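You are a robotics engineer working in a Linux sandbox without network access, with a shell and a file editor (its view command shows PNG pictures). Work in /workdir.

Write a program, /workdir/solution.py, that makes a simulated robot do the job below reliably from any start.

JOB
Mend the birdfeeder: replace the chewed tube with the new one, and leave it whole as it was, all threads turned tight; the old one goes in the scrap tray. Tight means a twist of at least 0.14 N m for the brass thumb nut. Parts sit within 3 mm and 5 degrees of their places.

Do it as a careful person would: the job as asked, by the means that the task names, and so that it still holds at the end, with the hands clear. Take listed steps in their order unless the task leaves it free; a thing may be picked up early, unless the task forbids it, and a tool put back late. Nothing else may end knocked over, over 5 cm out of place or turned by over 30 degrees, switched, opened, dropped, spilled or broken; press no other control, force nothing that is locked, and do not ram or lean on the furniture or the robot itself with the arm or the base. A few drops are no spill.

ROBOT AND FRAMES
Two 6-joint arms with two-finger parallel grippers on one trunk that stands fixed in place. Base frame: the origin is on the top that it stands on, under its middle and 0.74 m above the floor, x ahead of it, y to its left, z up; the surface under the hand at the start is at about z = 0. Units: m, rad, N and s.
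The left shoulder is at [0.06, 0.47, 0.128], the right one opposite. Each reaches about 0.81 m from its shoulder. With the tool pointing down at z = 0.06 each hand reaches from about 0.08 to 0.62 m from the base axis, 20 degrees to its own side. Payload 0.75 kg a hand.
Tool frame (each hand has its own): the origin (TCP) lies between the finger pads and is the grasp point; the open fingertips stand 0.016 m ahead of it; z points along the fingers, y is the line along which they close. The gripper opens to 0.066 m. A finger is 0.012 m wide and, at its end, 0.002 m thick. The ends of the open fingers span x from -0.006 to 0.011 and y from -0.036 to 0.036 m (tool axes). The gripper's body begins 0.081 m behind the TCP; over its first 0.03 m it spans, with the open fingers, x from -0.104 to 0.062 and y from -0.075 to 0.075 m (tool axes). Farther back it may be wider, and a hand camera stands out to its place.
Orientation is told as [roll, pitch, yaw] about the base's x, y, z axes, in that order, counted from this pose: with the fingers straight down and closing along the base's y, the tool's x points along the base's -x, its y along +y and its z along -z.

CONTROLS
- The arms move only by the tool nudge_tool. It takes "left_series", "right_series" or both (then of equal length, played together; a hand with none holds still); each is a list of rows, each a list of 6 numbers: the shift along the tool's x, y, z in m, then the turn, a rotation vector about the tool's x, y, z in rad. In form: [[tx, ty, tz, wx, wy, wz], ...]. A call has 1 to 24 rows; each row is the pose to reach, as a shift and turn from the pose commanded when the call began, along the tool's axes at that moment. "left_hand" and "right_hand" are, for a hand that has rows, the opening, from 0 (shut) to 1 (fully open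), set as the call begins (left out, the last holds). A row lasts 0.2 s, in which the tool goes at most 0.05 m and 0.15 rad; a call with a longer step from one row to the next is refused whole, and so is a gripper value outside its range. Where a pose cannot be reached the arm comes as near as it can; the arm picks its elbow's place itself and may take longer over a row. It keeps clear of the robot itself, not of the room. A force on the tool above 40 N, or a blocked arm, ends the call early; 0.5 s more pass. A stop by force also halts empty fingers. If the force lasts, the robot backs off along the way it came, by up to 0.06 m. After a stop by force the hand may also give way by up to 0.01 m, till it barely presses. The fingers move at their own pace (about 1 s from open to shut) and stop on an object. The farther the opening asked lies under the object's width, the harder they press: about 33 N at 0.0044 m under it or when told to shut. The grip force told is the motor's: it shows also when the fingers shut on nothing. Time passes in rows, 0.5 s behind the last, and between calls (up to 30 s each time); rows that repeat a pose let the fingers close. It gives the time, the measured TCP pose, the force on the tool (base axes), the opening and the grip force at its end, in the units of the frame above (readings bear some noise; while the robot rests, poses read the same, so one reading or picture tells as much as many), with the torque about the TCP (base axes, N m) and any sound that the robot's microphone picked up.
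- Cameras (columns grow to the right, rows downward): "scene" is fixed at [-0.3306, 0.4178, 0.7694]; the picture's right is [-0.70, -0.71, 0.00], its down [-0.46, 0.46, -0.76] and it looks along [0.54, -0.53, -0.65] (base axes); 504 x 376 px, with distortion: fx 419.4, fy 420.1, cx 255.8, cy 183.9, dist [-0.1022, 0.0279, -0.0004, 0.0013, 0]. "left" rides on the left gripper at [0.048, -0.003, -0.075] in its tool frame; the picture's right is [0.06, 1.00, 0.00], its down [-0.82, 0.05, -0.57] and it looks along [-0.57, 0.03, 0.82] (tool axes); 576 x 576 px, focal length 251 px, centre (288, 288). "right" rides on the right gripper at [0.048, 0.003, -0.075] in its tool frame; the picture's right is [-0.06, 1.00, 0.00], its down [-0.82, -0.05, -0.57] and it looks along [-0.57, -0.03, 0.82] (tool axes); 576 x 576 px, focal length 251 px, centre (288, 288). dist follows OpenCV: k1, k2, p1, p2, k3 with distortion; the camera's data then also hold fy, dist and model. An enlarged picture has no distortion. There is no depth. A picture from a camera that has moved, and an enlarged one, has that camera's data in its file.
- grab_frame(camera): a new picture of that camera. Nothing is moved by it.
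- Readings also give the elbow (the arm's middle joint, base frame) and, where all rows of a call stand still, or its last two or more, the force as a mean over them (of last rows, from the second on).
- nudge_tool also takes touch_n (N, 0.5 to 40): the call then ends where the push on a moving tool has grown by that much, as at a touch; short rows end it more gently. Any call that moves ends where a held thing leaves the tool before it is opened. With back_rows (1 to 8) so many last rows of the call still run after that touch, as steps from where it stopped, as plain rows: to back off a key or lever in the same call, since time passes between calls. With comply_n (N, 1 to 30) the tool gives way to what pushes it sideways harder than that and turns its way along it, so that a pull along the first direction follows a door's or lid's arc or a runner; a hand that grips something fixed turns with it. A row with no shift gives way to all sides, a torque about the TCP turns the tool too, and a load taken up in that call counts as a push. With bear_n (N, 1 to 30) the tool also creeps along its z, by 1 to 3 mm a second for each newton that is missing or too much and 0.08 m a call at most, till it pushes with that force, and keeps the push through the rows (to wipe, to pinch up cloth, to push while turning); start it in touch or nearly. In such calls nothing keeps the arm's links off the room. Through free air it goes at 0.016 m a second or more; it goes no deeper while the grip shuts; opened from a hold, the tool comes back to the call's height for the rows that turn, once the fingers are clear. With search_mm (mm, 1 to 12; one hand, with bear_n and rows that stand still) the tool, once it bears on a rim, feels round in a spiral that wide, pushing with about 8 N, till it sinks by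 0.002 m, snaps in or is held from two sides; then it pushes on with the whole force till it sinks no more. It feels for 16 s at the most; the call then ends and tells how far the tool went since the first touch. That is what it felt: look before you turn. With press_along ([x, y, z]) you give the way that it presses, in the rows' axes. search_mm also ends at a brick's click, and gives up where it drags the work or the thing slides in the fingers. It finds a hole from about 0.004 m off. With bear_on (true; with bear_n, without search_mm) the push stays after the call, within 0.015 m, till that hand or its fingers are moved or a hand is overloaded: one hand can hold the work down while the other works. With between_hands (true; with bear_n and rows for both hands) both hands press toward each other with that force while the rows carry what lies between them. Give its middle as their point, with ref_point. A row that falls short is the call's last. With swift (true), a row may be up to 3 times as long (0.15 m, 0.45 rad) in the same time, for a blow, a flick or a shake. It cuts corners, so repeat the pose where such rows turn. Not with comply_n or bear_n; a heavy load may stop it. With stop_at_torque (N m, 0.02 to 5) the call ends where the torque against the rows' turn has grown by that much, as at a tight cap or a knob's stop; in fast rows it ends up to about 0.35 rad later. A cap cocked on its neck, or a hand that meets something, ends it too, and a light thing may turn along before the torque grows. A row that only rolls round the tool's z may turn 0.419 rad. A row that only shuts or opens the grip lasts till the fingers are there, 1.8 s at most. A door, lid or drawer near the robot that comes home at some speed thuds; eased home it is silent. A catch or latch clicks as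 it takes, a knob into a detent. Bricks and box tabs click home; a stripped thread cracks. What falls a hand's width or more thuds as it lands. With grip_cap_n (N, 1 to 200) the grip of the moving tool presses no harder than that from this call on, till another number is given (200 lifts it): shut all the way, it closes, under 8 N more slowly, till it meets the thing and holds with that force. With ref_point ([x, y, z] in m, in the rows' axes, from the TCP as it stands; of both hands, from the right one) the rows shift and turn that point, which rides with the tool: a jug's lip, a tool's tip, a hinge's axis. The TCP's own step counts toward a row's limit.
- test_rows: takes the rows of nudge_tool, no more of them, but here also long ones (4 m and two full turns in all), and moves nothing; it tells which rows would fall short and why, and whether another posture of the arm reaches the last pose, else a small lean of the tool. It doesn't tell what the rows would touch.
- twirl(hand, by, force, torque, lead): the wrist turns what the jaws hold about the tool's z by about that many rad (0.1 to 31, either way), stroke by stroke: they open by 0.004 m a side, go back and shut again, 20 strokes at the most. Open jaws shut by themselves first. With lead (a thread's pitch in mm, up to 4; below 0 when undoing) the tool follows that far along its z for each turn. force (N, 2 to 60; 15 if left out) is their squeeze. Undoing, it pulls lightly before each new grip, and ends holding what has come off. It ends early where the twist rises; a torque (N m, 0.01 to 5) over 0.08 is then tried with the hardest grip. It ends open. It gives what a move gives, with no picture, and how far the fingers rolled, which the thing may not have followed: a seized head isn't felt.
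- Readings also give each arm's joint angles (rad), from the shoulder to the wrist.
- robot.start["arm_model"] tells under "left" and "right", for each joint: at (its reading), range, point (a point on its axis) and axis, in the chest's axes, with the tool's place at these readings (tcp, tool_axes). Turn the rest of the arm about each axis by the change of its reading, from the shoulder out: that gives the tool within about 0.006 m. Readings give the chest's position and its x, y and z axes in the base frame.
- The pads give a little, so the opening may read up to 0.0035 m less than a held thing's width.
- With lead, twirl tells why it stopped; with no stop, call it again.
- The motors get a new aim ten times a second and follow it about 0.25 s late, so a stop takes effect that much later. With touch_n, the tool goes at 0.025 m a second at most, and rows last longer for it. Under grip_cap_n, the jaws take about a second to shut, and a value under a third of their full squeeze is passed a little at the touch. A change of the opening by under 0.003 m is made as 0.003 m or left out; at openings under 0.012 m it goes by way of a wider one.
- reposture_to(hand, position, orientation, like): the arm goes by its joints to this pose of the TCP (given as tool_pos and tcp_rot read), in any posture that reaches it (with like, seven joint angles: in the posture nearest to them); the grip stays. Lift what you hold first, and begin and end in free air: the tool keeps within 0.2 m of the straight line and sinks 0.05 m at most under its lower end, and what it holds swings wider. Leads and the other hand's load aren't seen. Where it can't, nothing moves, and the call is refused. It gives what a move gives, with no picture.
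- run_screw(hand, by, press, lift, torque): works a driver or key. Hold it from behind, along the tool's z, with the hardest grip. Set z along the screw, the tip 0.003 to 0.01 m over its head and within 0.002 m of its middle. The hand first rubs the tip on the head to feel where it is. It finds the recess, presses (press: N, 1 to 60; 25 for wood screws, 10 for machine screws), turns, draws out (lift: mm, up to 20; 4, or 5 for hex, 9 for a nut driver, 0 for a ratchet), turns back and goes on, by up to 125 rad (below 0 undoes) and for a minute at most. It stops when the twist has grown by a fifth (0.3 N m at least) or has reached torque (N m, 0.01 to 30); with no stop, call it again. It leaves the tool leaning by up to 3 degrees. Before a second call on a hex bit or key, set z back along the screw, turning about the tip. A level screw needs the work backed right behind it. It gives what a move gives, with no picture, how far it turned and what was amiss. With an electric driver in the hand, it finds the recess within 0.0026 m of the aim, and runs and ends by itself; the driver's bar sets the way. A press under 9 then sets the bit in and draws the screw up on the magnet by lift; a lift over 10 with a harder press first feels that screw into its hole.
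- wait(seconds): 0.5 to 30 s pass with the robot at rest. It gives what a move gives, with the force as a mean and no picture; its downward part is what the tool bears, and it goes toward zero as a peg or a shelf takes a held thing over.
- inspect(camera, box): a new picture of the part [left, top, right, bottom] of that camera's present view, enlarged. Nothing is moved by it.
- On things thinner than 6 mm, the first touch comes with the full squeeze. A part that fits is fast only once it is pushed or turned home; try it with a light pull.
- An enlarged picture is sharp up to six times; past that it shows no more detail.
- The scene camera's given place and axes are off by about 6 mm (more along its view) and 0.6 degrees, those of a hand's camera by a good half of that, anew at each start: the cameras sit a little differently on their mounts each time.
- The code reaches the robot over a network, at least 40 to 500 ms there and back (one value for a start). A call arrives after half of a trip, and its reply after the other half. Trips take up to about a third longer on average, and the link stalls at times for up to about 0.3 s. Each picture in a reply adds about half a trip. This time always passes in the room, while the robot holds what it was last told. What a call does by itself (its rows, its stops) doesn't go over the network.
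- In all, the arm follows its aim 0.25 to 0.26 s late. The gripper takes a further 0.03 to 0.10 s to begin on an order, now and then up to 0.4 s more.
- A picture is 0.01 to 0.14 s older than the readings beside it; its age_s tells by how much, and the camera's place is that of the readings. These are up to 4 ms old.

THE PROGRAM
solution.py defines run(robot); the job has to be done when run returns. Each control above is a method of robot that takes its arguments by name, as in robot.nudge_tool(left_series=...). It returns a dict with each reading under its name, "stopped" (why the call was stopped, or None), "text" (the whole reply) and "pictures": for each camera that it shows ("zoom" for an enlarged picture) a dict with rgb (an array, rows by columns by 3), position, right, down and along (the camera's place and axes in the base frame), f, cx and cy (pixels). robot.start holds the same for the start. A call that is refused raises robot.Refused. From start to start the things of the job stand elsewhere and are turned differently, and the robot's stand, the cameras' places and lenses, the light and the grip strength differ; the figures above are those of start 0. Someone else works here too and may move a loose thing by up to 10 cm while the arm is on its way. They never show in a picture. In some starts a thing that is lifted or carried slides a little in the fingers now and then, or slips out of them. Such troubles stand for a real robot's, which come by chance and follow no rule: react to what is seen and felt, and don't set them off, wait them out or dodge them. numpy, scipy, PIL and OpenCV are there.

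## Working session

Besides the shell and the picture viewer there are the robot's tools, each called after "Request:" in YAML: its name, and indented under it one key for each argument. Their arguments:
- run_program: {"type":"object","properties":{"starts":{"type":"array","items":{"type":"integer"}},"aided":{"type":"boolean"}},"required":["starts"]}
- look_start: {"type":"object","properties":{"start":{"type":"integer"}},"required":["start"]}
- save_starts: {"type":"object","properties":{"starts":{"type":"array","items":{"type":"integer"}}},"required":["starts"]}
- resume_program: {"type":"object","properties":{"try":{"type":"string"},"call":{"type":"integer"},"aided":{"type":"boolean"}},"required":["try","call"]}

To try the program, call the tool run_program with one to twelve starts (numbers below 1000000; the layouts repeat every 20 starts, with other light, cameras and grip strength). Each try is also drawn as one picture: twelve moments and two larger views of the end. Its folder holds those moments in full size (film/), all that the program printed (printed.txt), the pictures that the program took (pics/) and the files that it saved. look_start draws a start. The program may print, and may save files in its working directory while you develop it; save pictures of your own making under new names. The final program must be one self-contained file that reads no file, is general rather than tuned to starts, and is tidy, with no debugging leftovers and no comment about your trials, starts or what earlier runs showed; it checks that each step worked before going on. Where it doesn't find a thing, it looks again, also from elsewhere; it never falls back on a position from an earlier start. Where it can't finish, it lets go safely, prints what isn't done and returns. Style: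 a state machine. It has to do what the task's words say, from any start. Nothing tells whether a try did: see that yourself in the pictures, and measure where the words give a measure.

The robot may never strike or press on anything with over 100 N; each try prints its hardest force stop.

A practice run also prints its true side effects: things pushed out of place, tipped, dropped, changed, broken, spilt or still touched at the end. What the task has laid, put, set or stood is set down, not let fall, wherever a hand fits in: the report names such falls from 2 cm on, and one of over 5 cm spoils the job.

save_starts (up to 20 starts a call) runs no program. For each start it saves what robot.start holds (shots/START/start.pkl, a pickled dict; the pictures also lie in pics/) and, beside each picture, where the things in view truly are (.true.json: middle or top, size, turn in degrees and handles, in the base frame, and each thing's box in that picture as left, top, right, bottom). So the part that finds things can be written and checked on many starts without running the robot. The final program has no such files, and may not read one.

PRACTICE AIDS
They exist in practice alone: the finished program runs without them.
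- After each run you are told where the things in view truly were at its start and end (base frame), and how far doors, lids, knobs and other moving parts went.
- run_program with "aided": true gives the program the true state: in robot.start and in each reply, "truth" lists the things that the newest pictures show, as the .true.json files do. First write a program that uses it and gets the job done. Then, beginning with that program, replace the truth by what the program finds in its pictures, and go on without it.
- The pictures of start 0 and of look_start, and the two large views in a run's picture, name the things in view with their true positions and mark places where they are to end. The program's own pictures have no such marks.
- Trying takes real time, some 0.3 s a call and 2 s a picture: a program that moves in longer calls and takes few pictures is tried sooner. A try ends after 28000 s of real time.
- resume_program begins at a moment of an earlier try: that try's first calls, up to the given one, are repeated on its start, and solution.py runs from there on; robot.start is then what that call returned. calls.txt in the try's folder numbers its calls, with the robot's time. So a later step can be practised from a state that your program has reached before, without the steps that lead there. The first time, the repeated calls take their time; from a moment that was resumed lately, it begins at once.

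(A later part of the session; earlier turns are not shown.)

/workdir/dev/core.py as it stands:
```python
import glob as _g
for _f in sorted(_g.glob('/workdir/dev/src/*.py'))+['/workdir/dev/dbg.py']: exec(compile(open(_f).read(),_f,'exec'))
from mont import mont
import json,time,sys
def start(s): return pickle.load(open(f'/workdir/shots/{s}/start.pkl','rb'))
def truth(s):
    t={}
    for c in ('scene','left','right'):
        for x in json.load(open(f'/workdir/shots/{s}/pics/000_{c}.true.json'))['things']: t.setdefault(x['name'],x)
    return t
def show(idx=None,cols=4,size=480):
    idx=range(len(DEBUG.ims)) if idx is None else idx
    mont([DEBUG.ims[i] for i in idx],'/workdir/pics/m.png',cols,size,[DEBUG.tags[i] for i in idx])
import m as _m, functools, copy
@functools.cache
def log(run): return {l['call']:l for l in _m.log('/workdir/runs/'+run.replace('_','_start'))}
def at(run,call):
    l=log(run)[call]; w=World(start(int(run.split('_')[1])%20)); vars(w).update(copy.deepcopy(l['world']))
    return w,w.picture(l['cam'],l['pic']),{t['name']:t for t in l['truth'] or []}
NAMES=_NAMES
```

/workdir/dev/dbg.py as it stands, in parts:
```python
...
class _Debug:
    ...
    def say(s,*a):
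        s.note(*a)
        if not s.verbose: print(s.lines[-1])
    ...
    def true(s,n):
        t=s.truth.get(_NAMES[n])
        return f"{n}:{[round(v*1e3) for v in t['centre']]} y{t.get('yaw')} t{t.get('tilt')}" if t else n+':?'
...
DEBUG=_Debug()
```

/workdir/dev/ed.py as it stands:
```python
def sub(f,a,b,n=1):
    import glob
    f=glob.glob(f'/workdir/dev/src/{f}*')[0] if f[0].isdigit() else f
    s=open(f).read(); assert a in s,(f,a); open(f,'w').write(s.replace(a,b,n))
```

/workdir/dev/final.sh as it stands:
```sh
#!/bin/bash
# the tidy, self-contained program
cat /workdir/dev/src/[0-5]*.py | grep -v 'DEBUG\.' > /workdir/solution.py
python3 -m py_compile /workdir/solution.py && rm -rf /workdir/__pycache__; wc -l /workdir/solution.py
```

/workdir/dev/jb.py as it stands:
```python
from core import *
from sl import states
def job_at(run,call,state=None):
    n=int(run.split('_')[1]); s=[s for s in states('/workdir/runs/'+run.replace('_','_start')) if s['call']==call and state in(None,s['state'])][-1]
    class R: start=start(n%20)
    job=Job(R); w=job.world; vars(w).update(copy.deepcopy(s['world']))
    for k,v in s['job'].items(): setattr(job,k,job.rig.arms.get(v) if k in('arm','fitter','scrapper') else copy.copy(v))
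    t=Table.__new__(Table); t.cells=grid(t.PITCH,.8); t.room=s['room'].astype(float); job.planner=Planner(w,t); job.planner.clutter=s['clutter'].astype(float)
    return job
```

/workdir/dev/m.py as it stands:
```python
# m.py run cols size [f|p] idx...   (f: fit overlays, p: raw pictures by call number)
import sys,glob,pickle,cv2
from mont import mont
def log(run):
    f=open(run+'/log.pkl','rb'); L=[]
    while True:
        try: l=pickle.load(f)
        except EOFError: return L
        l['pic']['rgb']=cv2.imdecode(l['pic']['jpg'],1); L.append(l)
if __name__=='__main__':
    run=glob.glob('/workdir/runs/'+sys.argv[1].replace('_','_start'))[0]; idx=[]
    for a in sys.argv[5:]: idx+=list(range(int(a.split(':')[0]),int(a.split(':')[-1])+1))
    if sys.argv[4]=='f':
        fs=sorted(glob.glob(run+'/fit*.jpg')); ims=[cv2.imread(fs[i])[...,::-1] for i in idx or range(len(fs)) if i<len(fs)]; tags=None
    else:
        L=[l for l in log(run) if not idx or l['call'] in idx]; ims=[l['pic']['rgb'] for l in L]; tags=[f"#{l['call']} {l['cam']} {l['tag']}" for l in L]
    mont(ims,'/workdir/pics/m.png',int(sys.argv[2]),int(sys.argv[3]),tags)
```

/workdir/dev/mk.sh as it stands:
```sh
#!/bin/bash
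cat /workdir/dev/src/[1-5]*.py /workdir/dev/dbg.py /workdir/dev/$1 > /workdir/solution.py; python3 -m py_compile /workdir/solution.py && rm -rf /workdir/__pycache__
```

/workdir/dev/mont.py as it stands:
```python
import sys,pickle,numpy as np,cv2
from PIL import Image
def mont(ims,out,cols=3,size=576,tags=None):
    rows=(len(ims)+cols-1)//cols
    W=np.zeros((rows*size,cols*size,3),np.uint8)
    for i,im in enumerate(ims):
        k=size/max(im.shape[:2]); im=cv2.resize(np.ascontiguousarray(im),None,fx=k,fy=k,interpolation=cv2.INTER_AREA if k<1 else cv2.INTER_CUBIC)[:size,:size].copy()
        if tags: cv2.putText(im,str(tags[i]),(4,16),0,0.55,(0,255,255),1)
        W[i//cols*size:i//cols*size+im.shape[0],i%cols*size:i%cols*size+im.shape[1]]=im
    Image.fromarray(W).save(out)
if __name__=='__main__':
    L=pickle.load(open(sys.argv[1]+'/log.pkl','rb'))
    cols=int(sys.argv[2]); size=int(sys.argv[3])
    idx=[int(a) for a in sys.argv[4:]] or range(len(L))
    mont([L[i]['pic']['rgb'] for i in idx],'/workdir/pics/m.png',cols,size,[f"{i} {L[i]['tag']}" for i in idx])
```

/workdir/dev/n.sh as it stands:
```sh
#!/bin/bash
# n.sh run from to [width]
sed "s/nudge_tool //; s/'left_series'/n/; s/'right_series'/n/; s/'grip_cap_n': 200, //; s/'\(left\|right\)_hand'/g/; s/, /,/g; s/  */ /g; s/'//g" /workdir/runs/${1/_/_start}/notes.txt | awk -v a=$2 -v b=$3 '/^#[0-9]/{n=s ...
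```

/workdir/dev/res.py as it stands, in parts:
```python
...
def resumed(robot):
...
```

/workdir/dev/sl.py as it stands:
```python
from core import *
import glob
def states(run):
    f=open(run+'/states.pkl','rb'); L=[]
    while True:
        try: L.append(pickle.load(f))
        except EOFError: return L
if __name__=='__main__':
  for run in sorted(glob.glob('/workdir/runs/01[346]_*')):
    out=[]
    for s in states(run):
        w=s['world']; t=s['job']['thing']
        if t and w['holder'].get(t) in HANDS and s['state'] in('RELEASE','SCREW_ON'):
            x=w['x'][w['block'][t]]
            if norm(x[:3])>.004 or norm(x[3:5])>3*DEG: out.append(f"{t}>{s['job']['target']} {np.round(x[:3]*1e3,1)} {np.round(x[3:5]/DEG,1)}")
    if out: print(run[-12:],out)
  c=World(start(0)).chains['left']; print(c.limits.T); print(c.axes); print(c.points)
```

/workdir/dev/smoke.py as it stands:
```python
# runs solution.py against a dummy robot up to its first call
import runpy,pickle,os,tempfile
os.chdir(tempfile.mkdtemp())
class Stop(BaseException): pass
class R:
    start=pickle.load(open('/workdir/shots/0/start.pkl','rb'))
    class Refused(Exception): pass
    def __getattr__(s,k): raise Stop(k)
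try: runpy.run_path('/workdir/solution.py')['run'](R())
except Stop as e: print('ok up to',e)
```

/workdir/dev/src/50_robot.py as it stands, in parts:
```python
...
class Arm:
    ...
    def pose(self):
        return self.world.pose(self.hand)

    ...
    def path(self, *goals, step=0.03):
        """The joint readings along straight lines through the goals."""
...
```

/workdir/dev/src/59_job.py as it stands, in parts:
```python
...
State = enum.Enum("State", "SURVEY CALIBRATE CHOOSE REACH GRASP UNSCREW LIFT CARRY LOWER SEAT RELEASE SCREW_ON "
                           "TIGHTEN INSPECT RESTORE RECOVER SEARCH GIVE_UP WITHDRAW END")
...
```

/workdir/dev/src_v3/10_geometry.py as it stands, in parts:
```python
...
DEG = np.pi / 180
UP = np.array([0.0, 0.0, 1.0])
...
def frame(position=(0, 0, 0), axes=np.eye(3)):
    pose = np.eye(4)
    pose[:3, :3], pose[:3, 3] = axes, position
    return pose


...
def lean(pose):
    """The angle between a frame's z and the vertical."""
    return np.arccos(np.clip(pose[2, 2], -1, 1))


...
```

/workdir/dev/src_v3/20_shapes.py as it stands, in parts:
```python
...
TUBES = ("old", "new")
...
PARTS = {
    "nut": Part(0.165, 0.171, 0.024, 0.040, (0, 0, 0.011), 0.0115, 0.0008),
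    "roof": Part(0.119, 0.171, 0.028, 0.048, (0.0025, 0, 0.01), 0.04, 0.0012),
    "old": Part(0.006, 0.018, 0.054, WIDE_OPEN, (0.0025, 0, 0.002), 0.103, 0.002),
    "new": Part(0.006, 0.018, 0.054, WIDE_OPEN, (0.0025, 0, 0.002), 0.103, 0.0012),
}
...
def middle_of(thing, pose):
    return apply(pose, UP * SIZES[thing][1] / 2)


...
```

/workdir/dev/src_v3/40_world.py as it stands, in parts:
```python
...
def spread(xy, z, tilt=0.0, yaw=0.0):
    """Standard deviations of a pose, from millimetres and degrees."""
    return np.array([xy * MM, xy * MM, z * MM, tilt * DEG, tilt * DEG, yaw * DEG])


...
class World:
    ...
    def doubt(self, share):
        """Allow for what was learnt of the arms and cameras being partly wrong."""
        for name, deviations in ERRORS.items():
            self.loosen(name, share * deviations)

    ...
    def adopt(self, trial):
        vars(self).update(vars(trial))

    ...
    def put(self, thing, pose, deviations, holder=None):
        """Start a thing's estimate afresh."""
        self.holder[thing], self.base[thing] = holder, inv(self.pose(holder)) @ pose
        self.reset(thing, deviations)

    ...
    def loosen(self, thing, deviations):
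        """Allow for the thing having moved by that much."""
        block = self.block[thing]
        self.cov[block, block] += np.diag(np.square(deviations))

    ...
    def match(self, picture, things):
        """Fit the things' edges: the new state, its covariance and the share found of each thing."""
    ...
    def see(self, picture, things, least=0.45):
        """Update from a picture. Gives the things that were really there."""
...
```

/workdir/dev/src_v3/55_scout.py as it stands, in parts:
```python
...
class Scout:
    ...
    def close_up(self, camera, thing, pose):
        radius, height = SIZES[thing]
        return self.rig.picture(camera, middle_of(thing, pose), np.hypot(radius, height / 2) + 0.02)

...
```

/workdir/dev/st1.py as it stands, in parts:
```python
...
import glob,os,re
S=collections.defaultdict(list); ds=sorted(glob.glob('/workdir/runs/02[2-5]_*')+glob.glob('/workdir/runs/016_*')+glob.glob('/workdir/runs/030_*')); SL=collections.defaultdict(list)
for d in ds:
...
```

```bash
cd /workdir/dev; ./n.sh 032_619 497 537 190 | grep -v "text:\|inspect {" | tail -62; cat > y2.py <<'E'
from core import *
L=log('032_619')
for c,l in L.items():
    if c>480:
        T={t['name']:t for t in l['truth'] or []}
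        print(c,l['tag'],l['cam'],[(k,T[NAMES[k]]['centre'][:2],T[NAMES[k]]['yaw']) for k in('dish','nut') if NAMES[k] in T])
E
python3 y2.py
```

```text
 match right 268 #500 RESTORE nut nut:0.76 dish:0.00 roof:0.98 new:0.00
 match right 269 #500 RESTORE nut nut:0.74 roof:0.98 new:0.00
 match right 270 #500 RESTORE nut nut:0.74 roof:0.98
 match left 271 #501 RESTORE nut nut:0.68 dish:0.00 roof:0.82 new:0.00
 match left 272 #501 RESTORE nut nut:0.68 roof:0.82 new:0.00
 match left 273 #501 RESTORE nut nut:0.68 roof:0.82
 miss [-0. 1.6 48.4]
#502 t888.8 right {n: 11} p [142.6 3.9 181.1] roll 1.131 F [-0.3,-2.6,-3.6] T [0.16,0.0,0.0] gap 39.6 0.000 
 miss [-0.4 0.8 -6.1]
#503 t891.6 right {n: 11} p [142.9 3.3 185. ] roll 1.134 F [0.5,-1.9,-2.4] T [0.19,0.0,-0.01] gap 39.6 0.000 
 miss [-0.2 0.2 -2.2]
#504 t893.2 right {g: 0.0,n: 2} p [142.7 2.9 185.4] roll 1.135 F [-1.1,-4.1,-1.5] T [0.04,0.02,-0.01] gap 24.4 32.400 
#505 t898.7 right {n: 24} p [153.1 -92.5 188.9] roll 1.070 F [2.5,9.4,-6.5] T [-0.14,0.05,0.03] gap 24.4 32.700 
#506 t901.1 right {n: 9} p [ 153. -103.2 185.2] roll 1.059 F [-0.3,-1.2,-1.3] T [-0.14,-0.02,-0.02] gap 24.4 32.400 
#507 t901.9 right {n: 1} p [ 153. -103.1 185.2] roll 1.059 F [-0.7,-1.4,-1.9] T [-0.1,0.01,-0.02] gap 24.4 32.900 
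#508 t903.5 right {g: 0.606,n: 2} p [ 153.2 -103.2 185.2] roll 1.060 F [0.7,0.7,0.7] T [-0.1,0.06,-0.03] gap 40.3 0.000 
#509 t905.7 right {n: 8} p [ 153.3 -101.5 236.1] roll 1.061 F [0.5,3.2,1.5] T [-0.16,0.04,0.0] gap 40.3 0.000 
== CHOOSE nut >dish c509 t906 est [ 153.9 -101.1 183.6] y-120 t0.4 dish [ 153.9 -101.3] nut:[148,-107,184] y-57.0 t0 dish:[148,-107,86] y88.0 t0
== INSPECT nut >dish c509 t906 est [ 153.9 -101.1 183.6] y-120 t0.4 dish [ 153.9 -101.3] nut:[148,-107,184] y-57.0 t0 dish:[148,-107,86] y88.0 t0
AFTER RESTORE dish:[148,-107,86] y88.0 t0 nut:[148,-107,184] y-57.0 t0
#510 t908.5 left {g: 1.0,n: 11} p [119.6 114.8 186.7] roll -0.028 F [-0.1,0.6,-2.1] T [-0.19,0.01,0.05] gap 66.0 0.100 
#511 t912.7 right {g: 1.0,n: 18} p [ 105.5 -295.9 186.7] roll 0.016 F [2.7,1.4,-1.6] T [0.15,0.01,0.01] gap 66.0 0.000 
 match left 274 #512 INSPECT nut dish:0.94 roof:0.86 nut:0.66 new:0.72
 match right 275 #513 INSPECT nut dish:0.95 roof:0.92 nut:0.67 new:0.59
 final {new,roof,nut,dish} [ 2. -0.3] [0.6 0. ] [ 0.2 -0.5]
#514 t917.3 left {g: 1.0,n: 16} p [120.3 269.4 299.6] roll -0.020 F [-0.1,0.3,-1.7] T [-0.12,-0.06,0.02] gap 66.0 0.100 
 match left 276 #515 INSPECT nut old:0.99
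== RESTORE nut >dish c515 t917 est [ 153.1 -102.9 183.6] y-120 t0.2 dish [ 153.3 -103. ] nut:[148,-107,184] y-57.0 t0 dish:[148,-107,86] y88.0 t0
#516 t921.0 left {g: 1.0,n: 14} p [116.6 113.4 188.7] roll -0.025 F [0.8,-1.7,0.3] T [-0.05,-0.03,-0.02] gap 66.0 0.100 
#517 t925.2 right {n: 18} p [ 152.7 -104.8 233.6] roll 1.135 F [-0.7,-3.3,-0.3] T [-0.05,-0.02,-0.04] gap 66.0 0.000 
#518 t926.6 right {g: 0.606,n: 2} p [ 152.7 -104.6 233.6] roll 1.135 F [-1.2,-4.8,-1.9] T [-0.11,0.0,-0.02] gap 39.9 0.100 
#519 t927.4 right {n: 1} p [ 152.9 -104. 231.4] roll 1.103 F [-0.6,-4.6,-0.4] T [-0.13,0.03,-0.05] gap 39.9 0.100 
 match right 277 #520 RESTORE nut nut:0.68 dish:0.00 roof:1.00 new:0.00
 match right 278 #520 RESTORE nut nut:0.68 roof:1.00 new:0.00
 match right 279 #520 RESTORE nut nut:0.68 roof:1.00
 match left 280 #521 RESTORE nut nut:0.68 dish:0.00 roof:0.83 new:0.00
 match left 281 #521 RESTORE nut nut:0.68 roof:0.83 new:0.00
 match left 282 #521 RESTORE nut nut:0.68 roof:0.83
 miss [-0.5 -0.8 44.3]
#522 t931.5 right {n: 11} p [ 152.8 -103.9 184.7] roll 1.140 F [0.3,-1.3,-2.5] T [0.14,0.01,0.01] gap 39.9 0.000 
 miss [-0.8 -0.6 -2.3]
#523 t934.3 right {n: 11} p [ 154.1 -102.2 185.6] roll 1.134 F [-0.8,-3.5,-2.6] T [0.13,-0.01,0.0] gap 39.9 0.200 
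 miss [ 0.5 1.1 -1.5]
#524 t935.7 right {g: 0.0,n: 2} p [ 153.9 -101.5 185.5] roll 1.132 F [1.2,3.1,-0.5] T [-0.32,0.04,-0.01] gap 24.1 33.400 
#525 t940.1 right {n: 19} p [153.6 -30.6 200.6] roll 1.169 F [-1.8,-12.5,-0.4] T [0.1,-0.07,0.02] gap 3.0 32.700 
#526 t942.3 right {n: 8} p [153.5 -26.5 200. ] roll 1.171 F [-0.6,-5.2,7.7] T [0.07,0.03,0.09] gap 3.3 32.800 
#527 t943.1 right {n: 1} p [153.6 -26.5 199.9] roll 1.171 F [0.7,4.7,8.6] T [-0.22,0.12,0.05] gap 3.3 33.000 
#528 t944.5 right {g: 0.606,n: 2} p [153.6 -25.3 199.8] roll 1.172 F [0.7,0.9,0.4] T [0.08,-0.04,0.0] gap 40.3 0.000 
#529 t946.7 right {n: 8} p [153. -23.9 241.1] roll 1.173 F [-0.4,-4.4,-5.0] T [0.17,0.02,0.0] gap 40.3 0.000 
== CHOOSE nut >dish c529 t947 est [151.3 -26.3 183.5] y-120 t0.1 dish [151.4 -26.3] nut:[142,-32,184] y12.0 t0 dish:[142,-32,86] y109.0 t0
== INSPECT nut >dish c529 t947 est [151.3 -26.3 183.5] y-120 t0.1 dish [151.4 -26.3] nut:[142,-32,184] y12.0 t0 dish:[142,-32,86] y109.0 t0
AFTER RESTORE dish:[142,-32,86] y109.0 t0 nut:[142,-32,184] y12.0 t0
#530 t949.5 left {g: 1.0,n: 11} p [111.4 192.2 188.3] roll -0.022 F [-0.3,-1.8,-2.1] T [-0.03,-0.09,0.01] gap 66.0 0.100 
#531 t954.1 right {g: 1.0,n: 18} p [ 105.5 -243.2 186.3] roll 0.040 F [-0.2,2.2,-1.2] T [0.1,0.0,-0.04] gap 66.0 0.000 
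 match left 283 #532 INSPECT nut dish:0.96 roof:0.84 nut:0.72 new:0.54
 match right 284 #533 INSPECT nut dish:0.95 roof:0.97 nut:0.70 new:0.62
 final {new,roof,nut,dish} [ 1.2 -0.1] [ 0.6 -0. ] [ 0.3 -0.5]
#534 t958.7 left {g: 1.0,n: 16} p [118.3 270.6 302. ] roll -0.013 F [0.1,-2.9,3.4] T [0.19,0.09,-0.01] gap 66.0 0.000 
 match left 285 #535 INSPECT nut old:0.99
== WITHDRAW nut >dish c535 t959 est [146.3 -28.5 183.5] y-120 t0.4 dish [146.3 -28.2] nut:[142,-32,184] y12.0 t0 dish:[142,-32,86] y109.0 t0
#536 t963.0 left {g: 1.0,n: 17} p [271.3 421.6 311.7] roll -0.029 F [0.8,0.3,0.1] T [-0.1,0.02,-0.03] gap 66.0 0.100 
#537 t967.8 right {g: 1.0,n: 21} p [ 270.2 -419.6 310.3] roll 0.040 F [1.3,0.2,1.8] T [0.0,0.14,0.01] gap 66.0 0.100 
492 INSPECT nut left [('dish', [0.139, -0.001], 88.0), ('nut', [0.139, -0.001], -57.0)]
493 INSPECT nut right [('dish', [0.139, -0.001], 88.0), ('nut', [0.139, -0.001], -57.0)]
495 INSPECT nut left [('dish', [0.139, -0.001], 88.0), ('nut', [0.139, -0.001], -57.0)]
500 RESTORE nut right [('dish', [0.139, -0.001], 88.0), ('nut', [0.139, -0.001], -57.0)]
501 RESTORE nut left [('dish', [0.139, -0.001], 88.0), ('nut', [0.139, -0.001], -57.0)]
512 INSPECT nut left [('dish', [0.148, -0.107], 88.0), ('nut', [0.148, -0.107], -57.0)]
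513 INSPECT nut right [('dish', [0.148, -0.107], 88.0), ('nut', [0.148, -0.107], -57.0)]
515 INSPECT nut left [('dish', [0.148, -0.107], 88.0), ('nut', [0.148, -0.107], -57.0)]
520 RESTORE nut right [('dish', [0.148, -0.107], 88.0), ('nut', [0.148, -0.107], -57.0)]
521 RESTORE nut left [('dish', [0.148, -0.107], 88.0), ('nut', [0.148, -0.107], -57.0)]
532 INSPECT nut left [('dish', [0.142, -0.032], 109.0), ('nut', [0.142, -0.032], 12.0)]
533 INSPECT nut right [('dish', [0.142, -0.032], 109.0), ('nut', [0.142, -0.032], 12.0)]
535 INSPECT nut left [('dish', [0.142, -0.032], 109.0), ('nut', [0.142, -0.032], 12.0)]
```

```bash
cd /workdir/dev; cat > sl2.py <<'E'
from core import *
import re
from multiprocessing import Pool
def one(a):
    run,c,th=a; o=f'{run} {c} {th}'
    for z in (1,2,3):
        w,p,T=at(run,c); r=''
        for slack in (1,4):
            w.loosen(th,slack*spread(1,z,1.5,1)); ok=w.see(p,[th]); r+=DEBUG.tags[-1][-4:]+' '
            if ok: break
            w.doubt(.1)
        o+=f" | z{z} {r} err {(middle_of(th,w.pose(th))-T[NAMES[th]]['centre'])[2]*1e3:.0f} lean {lean(w.pose(th))/DEG:.0f}"
    return o
A=[]
for s in (603,604,601,619):
    ls=open(f'/workdir/runs/032_start{s}/notes.txt').read().split('\n')
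    for i,l in enumerate(ls):
        if l.startswith('SLIDE'): A.append((f'032_{s}',int(next(x for x in ls[i:] if ' inspect ' in x).split()[0][1:]),l.split()[1]))
if __name__=='__main__':
    with Pool(2) as P: print('\n'.join(P.map(one,A)))
E
OMP_NUM_THREADS=1 python3 sl2.py
```

```text
032_603 200 old | z1 0.27 0.92  err 0 lean 1 | z2 0.36 0.95  err -0 lean 1 | z3 0.36 0.95  err -0 lean 1
032_603 258 new | z1 0.44 0.53  err 15 lean 7 | z2 0.46  err 17 lean 3 | z3 0.50  err 13 lean 1
032_603 279 new | z1 0.43 0.50  err 15 lean 8 | z2 0.50  err 12 lean 1 | z3 0.49  err 14 lean 1
032_604 194 old | z1 0.30 0.32  err 26 lean 0 | z2 0.35 0.97  err -0 lean 0 | z3 0.38 0.97  err -0 lean 0
032_604 251 new | z1 0.51  err 16 lean 3 | z2 0.51  err 16 lean 3 | z3 0.50  err 15 lean 4
032_601 194 old | z1 0.37 0.94  err 1 lean 0 | z2 0.31 0.95  err 0 lean 0 | z3 0.37 0.95  err 0 lean 0
032_601 253 new | z1 0.42 0.98  err 1 lean 0 | z2 0.42 0.98  err 0 lean 0 | z3 0.50  err 14 lean 1
032_601 289 new | z1 0.35 0.99  err 1 lean 0 | z2 0.39 0.99  err 1 lean 0 | z3 0.39 0.99  err 1 lean 0
032_619 206 old | z1 0.33 0.35  err 22 lean 0 | z2 0.31 0.98  err 1 lean 0 | z3 0.44 0.98  err 1 lean 0
032_619 265 new | z1 0.44 0.95  err -0 lean 1 | z2 0.49  err 15 lean 2 | z3 0.50  err 15 lean 2
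```

```bash
cd /workdir/dev; cat > /tmp/e.py <<'E'
from ed import sub
sub('40','''    def find_perches(self, pictures, thing):''','''    def find_slide(self, picture, thing):
        """Shift a held tube's estimate down its axis, as it may have slid, if its edges fit well only there."""
        for slide in np.arange(0, 0.03, 0.004):
            trial = self.trial()
            trial.base[thing] = self.base[thing] @ frame(-UP * slide)
            if trial.match(picture, [thing])[2][thing] > 0.75:
                self.base = trial.base
                return

    def find_perches(self, pictures, thing):''')
sub('55','''        return self.world.see(self.close_up(camera, things[0], self.world.pose(things[0])), things, least)
''','''        world, thing = self.world, things[0]
        picture = self.close_up(camera, thing, world.pose(thing))
        if thing in TUBES and world.holder[thing] == camera:
            world.find_slide(picture, thing)
        return world.see(picture, things, least)
''')
sub('59','''        """Carry the whole feeder by its nut back to where it stood. The next inspection sees that it got there."""
''','''        """Carry the whole feeder by its nut back to where it stood. The next inspection sees that it got there.

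        Fingers that slide up onto the nut's ring may turn it, so it counts as tight only if they stayed put.
        """
''')
sub('59','''        goal = way @ arm.pose
''','''        goal, self.tight = way @ arm.pose, False
''')
sub('59','''        world.put("dish", way @ dish, spread(3, 0.2))
''','''        self.tight = arm.gap > 0.9 * PARTS["nut"].width
        world.put("dish", way @ dish, spread(3, 0.2))
''')
E
PYTHONPATH=. python3 /tmp/e.py; sed -i 's/for z in (1,2,3)/for z in (1,)/; s/ok=w.see(p,\[th\])/w.find_slide(p,th); ok=w.see(p,[th])/' sl2.py; OMP_NUM_THREADS=1 python3 sl2.py; python3 rr.py | grep -v match | head -9
```

```text
032_603 200 old | z1 0.95  err 0 lean 1
032_603 258 new | z1 0.99  err 1 lean 0
032_603 279 new | z1 0.99  err 1 lean 0
032_604 194 old | z1 0.97  err 0 lean 0
032_604 251 new | z1 0.70  err 3 lean 5
032_601 194 old | z1 0.96  err 1 lean 0
032_601 253 new | z1 0.98  err 1 lean 0
032_601 289 new | z1 0.50  err 10 lean 2
032_619 206 old | z1 0.98  err 1 lean 0
032_619 265 new | z1 0.95  err -0 lean 1
   bottom [254.  224.5  -0.2] lean 0.1 hand [257. 223. 105.] in hand top [ 3.1 -0.8  1.9] axis [ 0.1 -0. ] dish [151.7  29. ]
[242, 243]
   bottom [255.8 223.5 157.8] lean 0.3 hand [257. 225. 290.] in hand top [ 2.1 -0.2 29. ] axis [0.1 0.2] dish [151.7  29. ]
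[247, 248, 249, 250]
   bottom [163.6  24.1 161.1] lean 5.7 hand [155.  28. 293.] in hand top [ 0.5  0.  29.2] axis [ 5.5 -0.1] dish [139.5   5.5]
[254, 255, 256, 257]
   the new tube is not where it was
   bottom [148.4   1.2  37.3] lean 2.0 hand [144.   4. 168.] in hand top [-4.5 -0.  27.3] axis [6.7 1.6] dish [124.5  20.1]
[261, 262, 263, 264]
```

```bash
cd /workdir/dev; cat > /tmp/e.py <<'E'
from ed import sub
sub('40','''        """Shift a held tube's estimate down its axis, as it may have slid, if its edges fit well only there."""
        for slide in np.arange(0, 0.03, 0.004):
            trial = self.trial()
            trial.base[thing] = self.base[thing] @ frame(-UP * slide)
            if trial.match(picture, [thing])[2][thing] > 0.75:
                self.base = trial.base
                return
''','''        """Shift a held tube's estimate down its axis, as it may have slid, if its edges fit much better there."""
        fits = {self.match(picture, [thing])[2][thing] + 0.15: self}
        for slide in np.arange(0.005, 0.031, 0.005):
            if max(fits) > 0.9:
                break
            trial = self.trial()
            trial.base[thing] = self.base[thing] @ frame(-UP * slide)
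            trial.loosen(thing, spread(2, 2.5, 2))
            fits[trial.match(picture, [thing])[2][thing]] = trial
        self.adopt(fits[max(fits)])
''')
E
PYTHONPATH=. python3 /tmp/e.py; OMP_NUM_THREADS=1 python3 sl2.py; cat > sl3.py <<'E'
from core import *
import glob,os
from multiprocessing import Pool
def one(d):
    run=os.path.basename(d).replace('_start','_'); L=log(run); o=[]; n=0
    for c,l in L.items():
        for th in TUBES:
            if l['world']['holder'].get(th)==l['cam']:
                w,p,T=at(run,c); a=w.pose(th); w.find_slide(p,th); n+=1; s=norm((w.pose(th)-a)[:3,3])
                if s>1e-4:
                    w.see(p,[th]); t=T.get(NAMES[th])
                    o.append((run,c,l['tag'],round(s*1e3),round(lean(a)/DEG),t and [round(1e3*(P[:3,2]@(middle_of(th,P)-t['centre']))) for P in(a,w.pose(th))]))
    log.cache_clear(); return n,o
if __name__=='__main__':
    with Pool(2) as P: R=P.map(one,sorted(glob.glob('/workdir/runs/02[2-5]_*')),1)
    print(sum(r[0] for r in R),*sum((r[1] for r in R),[]),sep='\n')
E
OMP_NUM_THREADS=1 python3 sl3.py
cat > e13.py <<'E'

def run(robot):
    job=resumed(robot); job.tight=False; job.run(State.CHOOSE); DEBUG.say(DEBUG.true('dish'),DEBUG.true('nut'))
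    job.tight=False; job.run(State.CHOOSE); DEBUG.say(DEBUG.true('dish'),DEBUG.true('nut'))
E
```

```text
032_603 200 old | z1 0.94  err -0 lean 1
032_603 258 new | z1 0.52  err 15 lean 7
032_603 279 new | z1 0.99  err 1 lean 0
032_604 194 old | z1 0.96  err -0 lean 0
032_604 251 new | z1 0.66  err 4 lean 2
032_601 194 old | z1 0.96  err 0 lean 0
032_601 253 new | z1 0.98  err 1 lean 0
032_601 289 new | z1 0.48  err 11 lean 2
032_619 206 old | z1 0.98  err 1 lean 0
032_619 265 new | z1 0.95  err -0 lean 1
433
('022_100', 206, 'CARRY old', 5, 1, [178, 173])
('022_110', 226, 'CARRY new', 10, 0, [220, 210])
('023_200', 198, 'LOWER old', 5, 0, None)
('024_216', 227, 'CARRY new', 5, 0, None)
('025_100', 278, 'CARRY new', 25, 1, [0, -24])
('025_121', 278, 'LIFT old', 10, 102, [-5, -16])
('025_121', 279, 'LIFT old', 15, 102, [-5, -32])
```

Request:
save_starts:
  starts: [619]

```text
shots/619: start.pkl, pics/000_scene.true.json, pics/000_right.true.json, pics/000_left.true.json
```

```bash
cd /workdir/dev; cat > sl4.py <<'E'
from core import *
idx=[]
for run,c,th in (('032_603',258,'new'),('032_604',251,'new'),('032_601',289,'new'),('025_100',278,'new')):
    w,p,T=at(run,c); n=len(DEBUG.tags); w.loosen(th,spread(1,1,1.5,1)); w.find_slide(p,th); w.see(p,[th])
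    print(run,c,[t[-4:] for t in DEBUG.tags[n:]]); idx+=[len(DEBUG.tags)-2,len(DEBUG.tags)-1]
show(idx,4,400)
E
python3 sl4.py
```

```text
032_603 258 ['0.44', '0.99', '0.52']
032_604 251 ['0.51', '0.97', '0.66']
032_601 289 ['0.35', '0.99', '0.48']
025_100 278 ['0.46', '0.42', '0.43', '0.44', '0.41', '0.38', '0.44', '0.42']
```

View /workdir/pics/m.png

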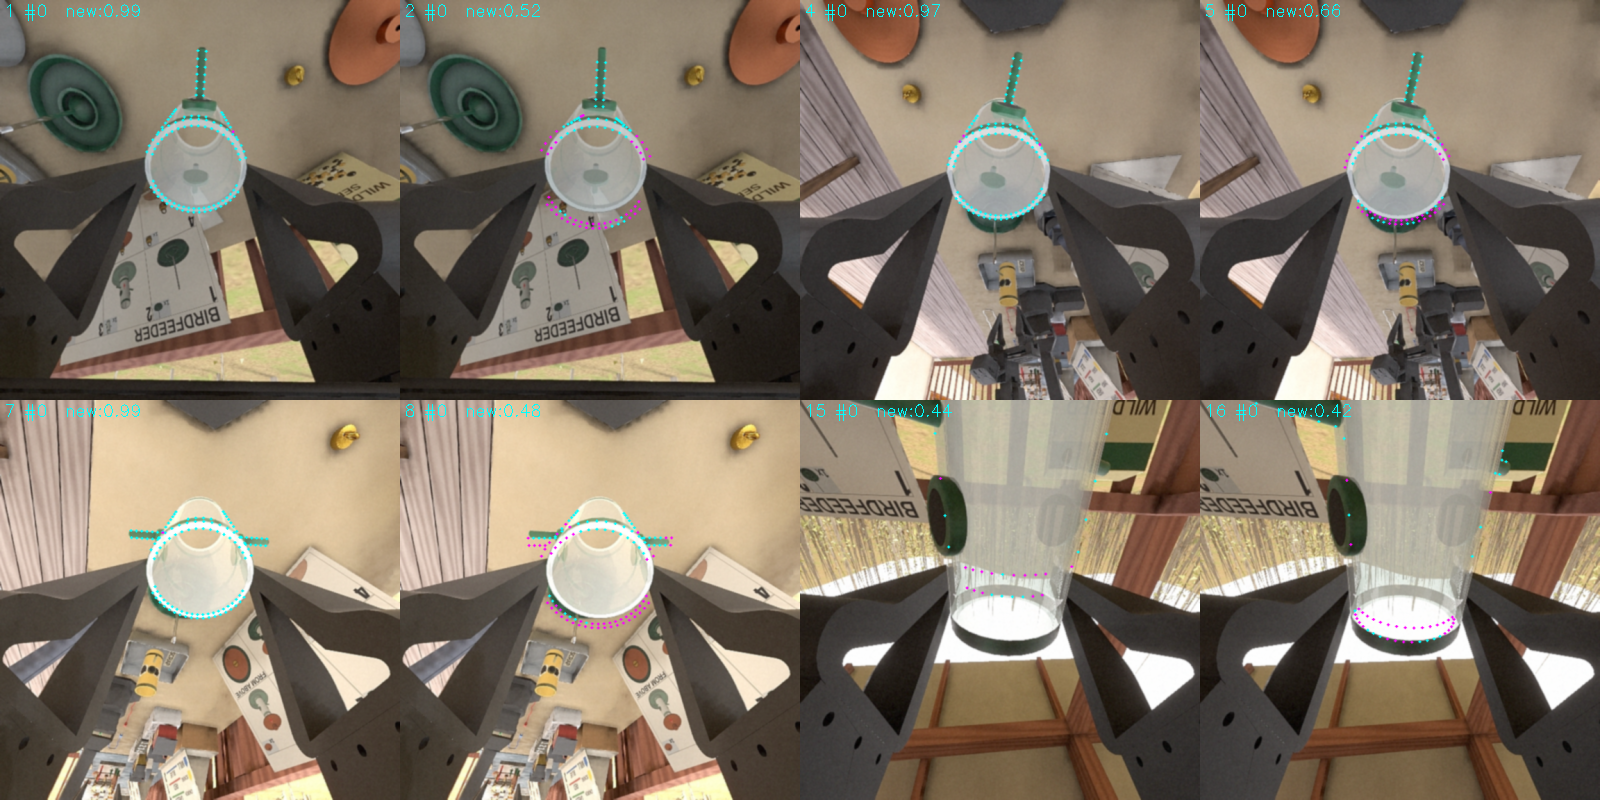

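```bash
cd /workdir/dev; cat > /tmp/e.py <<'E'
from ed import sub
sub('40','''        """Shift a held tube's estimate down its axis, as it may have slid, if its edges fit much better there."""
        fits = {self.match(picture, [thing])[2][thing] + 0.15: self}
        for slide in np.arange(0.005, 0.031, 0.005):
            if max(fits) > 0.9:
                break
            trial = self.trial()
            trial.base[thing] = self.base[thing] @ frame(-UP * slide)
            trial.loosen(thing, spread(2, 2.5, 2))
            fits[trial.match(picture, [thing])[2][thing]] = trial
        self.adopt(fits[max(fits)])
''','''        """Shift a held tube's estimate down its axis, as it may have slid, if its edges fit well only there."""
        if self.match(picture, [thing])[2][thing] > 0.75:
            return
        for slide in np.arange(0.005, 0.031, 0.005):
            trial = self.trial()
            trial.base[thing] = self.base[thing] @ frame(-UP * slide)
            trial.loosen(thing, spread(2, 2.5, 2))
            trial.x, _, shares = trial.match(picture, [thing])
            if shares[thing] > 0.85:
                self.adopt(trial)
                return
''')
E
PYTHONPATH=. python3 /tmp/e.py; OMP_NUM_THREADS=1 python3 sl2.py; OMP_NUM_THREADS=1 python3 sl3.py;  python3 rr.py | grep -v match | head -7; python3 res.py 032_619 CHOOSE -1 e13.py
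```

```text
032_603 200 old | z1 0.95  err -0 lean 1
032_603 258 new | z1 0.98  err 1 lean 0
032_603 279 new | z1 1.00  err 1 lean 0
032_604 194 old | z1 0.97  err -0 lean 0
032_604 251 new | z1 0.98  err -1 lean 1
032_601 194 old | z1 0.96  err 0 lean 0
032_601 253 new | z1 0.98  err 1 lean 0
032_601 289 new | z1 0.99  err 2 lean 0
032_619 206 old | z1 0.98  err 1 lean 0
032_619 265 new | z1 0.95  err -0 lean 1
433
('023_200', 198, 'LOWER old', 5, 0, None)
('024_216', 227, 'CARRY new', 7, 0, None)
   bottom [254.  224.5  -0.2] lean 0.1 hand [257. 223. 105.] in hand top [ 3.1 -0.8  1.9] axis [ 0.1 -0. ] dish [151.7  29. ]
[242, 243]
   bottom [255.9 223.6 157.4] lean 0.3 hand [257. 225. 290.] in hand top [ 1.9 -0.2 29.6] axis [0.1 0.2] dish [151.7  29. ]
[247, 248, 249, 250]
   bottom [163.7  24.1 161.1] lean 5.8 hand [154.  28. 293.] in hand top [ 0.5  0.  29.5] axis [ 5.6 -0.1] dish [139.3   5.6]
[254, 255, 256, 257]
   the new tube is not where it was
resume at call 529
```

Request:
resume_program:
  try: "032_start619"
  call: 529
  aided: true

```text
start 619: the program ran to its end; ended at 1111 s after 108 calls; force stops 0; side effects: none; picture: runs/034_start619/film.png
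truly, at the start (base frame, m): new tube middle [0.274, -0.235, 0.06], turned 134.0 degrees; feeder roof middle [0.15, -0.03, 0.142], turned 90.0 degrees; brass thumb nut middle [0.15, -0.03, 0.184], turned 90.0 degrees; chewed tube middle [0.15, -0.03, 0.066], turned 90.0 degrees; scrap top [0.15, 0.24, 0.004], turned 90.0 degrees; feeder dish middle [0.15, -0.03, 0.086], turned 90.0 degrees; scrap tray middle [0.15, 0.24, 0.02], turned 90.0 degrees
truly, at the end (base frame, m): new tube middle [0.14, -0.036, 0.066], turned 112.0 degrees; feeder roof middle [0.141, -0.037, 0.142], turned 115.0 degrees; brass thumb nut middle [0.141, -0.036, 0.184], turned -32.0 degrees; chewed tube middle [0.149, 0.24, 0.064], turned 104.0 degrees; scrap top [0.15, 0.24, 0.004], turned 90.0 degrees; scrap tray middle [0.15, 0.24, 0.02], turned 90.0 degrees
   twists [0.19, 0.21, 0.2, 0.17, 0.24, 0.24, 0.25, 0.27]
The thumb nut took a twist of 0.25 N m.
The feeder is mended.
dish:[142, -32, 86] y109.0 t0 nut:[142, -32, 184] y-34.0 t0
   twists [0.25, 0.19, 0.15, 0.21, 0.2, 0.2, 0.1, 0.26]
   twists [0.2, 0.22, 0.2, 0.17, 0.14, 0.17, 0.2, 0.14]
   twists [0.26, 0.24]
The thumb nut took a twist of 0.24 N m.
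The feeder is mended.
dish:[141, -36, 86] y111.0 t0 nut:[141, -36, 184] y-32.0 t0
```

```bash
cd /workdir/dev; ./mk.sh e12.py; python3 smoke.py | tail -1
```

```text
ok up to nudge_tool
```

Request:
run_program:
  starts: [628,631,636,644]
  aided: true

```text
start 628: the program ran to its end; ended at 1084 s after 524 calls; force stops 0; side effects: none; picture: runs/035_start628/film.png
truly, at the start (base frame, m): new tube middle [0.071, 0.273, 0.06], turned -56.0 degrees; feeder roof middle [0.15, 0.08, 0.142], turned -90.0 degrees; brass thumb nut middle [0.15, 0.08, 0.184], turned -90.0 degrees; chewed tube middle [0.15, 0.08, 0.066], turned -90.0 degrees; scrap top [0.15, -0.19, 0.004], turned -90.0 degrees; bird seed carton middle [0.53, 0.45, 0.095], turned -78.0 degrees; feeder leaflet middle [0.461, 0.1, 0.133], turned -104.0 degrees; scrap tray middle [0.15, -0.19, 0.02], turned -90.0 degrees
truly, at the end (base frame, m): new tube middle [0.146, 0.078, 0.066], turned -89.0 degrees; feeder roof middle [0.146, 0.078, 0.142], turned -98.0 degrees; brass thumb nut middle [0.146, 0.079, 0.184], turned -32.0 degrees; chewed tube middle [0.15, -0.186, 0.064], turned -120.0 degrees; scrap top [0.15, -0.19, 0.004], turned -90.0 degrees; bird seed carton middle [0.53, 0.45, 0.095], turned -78.0 degrees; scrap tray middle [0.15, -0.19, 0.02], turned -90.0 degrees; feeder leaflet middle [0.461, 0.1, 0.133], turned -104.0 degrees
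SLIDE old lift 0.024
LIFT: the chewed tube has slid too far in the fingers
SLIDE new lift 0.025
LIFT: the new tube has slid too far in the fingers
SLIDE new travel 0.025
LIFT: the left hand was stopped: stopped in row 11 (left hand): the held thing left the tool; the commanded pose is now the measured one
LIFT: the left hand was stopped: stopped in row 6 (left hand): the held thing left the tool; the commanded pose is now the measured one
   twists [0.13, 0.13, 0.2, 0.2, 0.23, 0.19, 0.15, 0.02]
   twists [0.3, 0.31]
The thumb nut took a twist of 0.30 N m.
AT INSPECT dish:[152, 74, 86] y-89.0 t0 new:[152, 73, 66] y-89.0 t0
AFTER RESTORE dish:[179, 147, 86] y-89.0 t0 nut:[179, 147, 184] y-32.0 t0
AFTER RESTORE dish:[146, 79, 86] y-89.0 t0 nut:[146, 79, 184] y-32.0 t0
The feeder is mended.

start 631: the program ran to its end; ended at 864 s after 487 calls; force stops 0; side effects: none; picture: runs/035_start631/film.png
truly, at the start (base frame, m): new tube middle [0.072, 0.181, 0.06], turned -18.0 degrees; feeder roof middle [0.15, 0.03, 0.142], turned -90.0 degrees; brass thumb nut middle [0.15, 0.03, 0.184], turned -90.0 degrees; chewed tube middle [0.15, 0.03, 0.066], turned -90.0 degrees; scrap top [0.15, -0.24, 0.004], turned -90.0 degrees; feeder leaflet middle [0.395, -0.1, 0.133], turned -92.0 degrees; feeder dish middle [0.15, 0.03, 0.086], turned -90.0 degrees; scrap tray middle [0.15, -0.24, 0.02], turned -90.0 degrees; bird seed carton middle [0.53, 0.4, 0.095], turned -78.0 degrees
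truly, at the end (base frame, m): new tube middle [0.154, 0.03, 0.066], turned -89.0 degrees; feeder roof middle [0.153, 0.03, 0.142], turned -98.0 degrees; brass thumb nut middle [0.153, 0.03, 0.184], turned -44.0 degrees; chewed tube middle [0.152, -0.239, 0.064], turned -106.0 degrees; scrap top [0.15, -0.24, 0.004], turned -90.0 degrees; bird seed carton middle [0.53, 0.4, 0.095], turned -78.0 degrees; scrap tray middle [0.15, -0.24, 0.02], turned -90.0 degrees; feeder leaflet middle [0.395, -0.1, 0.133], turned -92.0 degrees
SLIDE old lift 0.021
LIFT: the chewed tube has slid too far in the fingers
SLIDE new travel 0.025
SEAT: the new tube has slid too far in the fingers
   twists [0.25, 0.28]
The thumb nut took a twist of 0.25 N m.
AT INSPECT dish:[166, 10, 86] y-89.0 t0 new:[167, 9, 66] y-89.0 t0
AFTER RESTORE dish:[136, 102, 86] y-89.0 t0 nut:[136, 102, 184] y-44.0 t0
AFTER RESTORE dish:[153, 30, 86] y-89.0 t0 nut:[153, 30, 184] y-44.0 t0
The feeder is mended.

start 636: the program ran to its end; ended at 980 s after 495 calls; force stops 0; side effects: none; picture: runs/035_start636/film.png
truly, at the start (base frame, m): new tube middle [0.176, 0.176, 0.06], turned 156.0 degrees; feeder roof middle [0.15, 0.03, 0.142], turned -90.0 degrees; brass thumb nut middle [0.15, 0.03, 0.184], turned -90.0 degrees; chewed tube middle [0.15, 0.03, 0.066], turned -90.0 degrees; scrap top [0.15, -0.24, 0.004], turned -90.0 degrees; feeder leaflet middle [0.445, -0.071, 0.133], turned -95.0 degrees; feeder dish middle [0.15, 0.03, 0.086], turned -90.0 degrees; scrap tray middle [0.15, -0.24, 0.02], turned -90.0 degrees
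truly, at the end (base frame, m): new tube middle [0.146, 0.028, 0.066], turned 87.0 degrees; feeder roof middle [0.146, 0.027, 0.142], turned -102.0 degrees; brass thumb nut middle [0.146, 0.027, 0.184], turned -34.0 degrees; chewed tube middle [0.151, -0.236, 0.064], turned -120.0 degrees; scrap top [0.15, -0.24, 0.004], turned -90.0 degrees; bird seed carton middle [0.53, 0.4, 0.095], turned -78.0 degrees; scrap tray middle [0.15, -0.24, 0.02], turned -90.0 degrees; feeder leaflet middle [0.445, -0.071, 0.133], turned -95.0 degrees
SLIDE old lift 0.016
LIFT: the right hand was stopped: stopped in row 15 (right hand): the held thing left the tool; the commanded pose is now the measured one
SLIDE new lift 0.014
LIFT: the new tube has slid too far in the fingers
SLIDE new travel 0.021
SEAT: the new tube has slid too far in the fingers
   twists [0.22, 0.29, 0.28]
The thumb nut took a twist of 0.28 N m.
AT INSPECT dish:[152, 23, 86] y-94.0 t0 new:[152, 24, 66] y86.0 t0
AFTER RESTORE dish:[127, 99, 86] y-94.0 t0 nut:[127, 99, 184] y-34.0 t0
AFTER RESTORE dish:[146, 27, 86] y-94.0 t0 nut:[146, 27, 184] y-34.0 t0
The feeder is mended.

start 644: the program ran to its end; ended at 860 s after 485 calls; force stops 0; side effects: none; picture: runs/035_start644/film.png
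truly, at the start (base frame, m): new tube middle [0.107, -0.271, 0.06], turned 69.0 degrees; feeder roof middle [0.15, -0.03, 0.142], turned 90.0 degrees; brass thumb nut middle [0.15, -0.03, 0.184], turned 90.0 degrees; chewed tube middle [0.15, -0.03, 0.066], turned 90.0 degrees; scrap top [0.15, 0.24, 0.004], turned 90.0 degrees; feeder dish middle [0.15, -0.03, 0.086], turned 90.0 degrees; scrap tray middle [0.15, 0.24, 0.02], turned 90.0 degrees
truly, at the end (base frame, m): new tube middle [0.153, -0.031, 0.066], turned 79.0 degrees; feeder roof middle [0.152, -0.031, 0.142], turned 83.0 degrees; brass thumb nut middle [0.152, -0.031, 0.184], turned 118.0 degrees; chewed tube middle [0.153, 0.237, 0.064], turned 113.0 degrees; scrap top [0.15, 0.24, 0.004], turned 90.0 degrees; scrap tray middle [0.15, 0.24, 0.02], turned 90.0 degrees
SLIDE old lift 0.014
SLIDE new lift 0.019
LIFT: the new tube has slid too far in the fingers
SLIDE new travel 0.024
SEAT: the new tube has slid too far in the fingers
   twists [0.15, 0.19, 0.25, 0.28]
The thumb nut took a twist of 0.25 N m.
AT INSPECT dish:[161, -9, 86] y77.0 t0 new:[163, -9, 66] y79.0 t0
AFTER RESTORE dish:[174, -102, 86] y77.0 t0 nut:[174, -102, 184] y119.0 t0
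AFTER RESTORE dish:[152, -31, 86] y77.0 t0 nut:[152, -31, 184] y118.0 t0
The feeder is mended.
```

```bash
cd /workdir/dev; grep "^==" ../runs/035_start644/notes.txt | awk '{print $2,$3,$(NF-1)}' | uniq -f2 | tr '\n' ';'; echo; ./final.sh; python3 smoke.py | tail -1; grep -c DEBUG ../solution.py; awk 'length>120' ../solution.py; python3 -m pyflakes ../solution.py 2>&1 | head; cp ../solution.py final_v4.py; cp -r src src_v4; diff final_v3.py final_v4.py | grep -c '^[<>]'
```

```text
SURVEY None c0;CALIBRATE None c24;CHOOSE None c50;REACH nut y90.0;LIFT nut y93.0;SEAT new y91.0;TIGHTEN nut y77.0;
1891 /workdir/solution.py
ok up to nudge_tool
0
python3.13: No module named pyflakes
109
```

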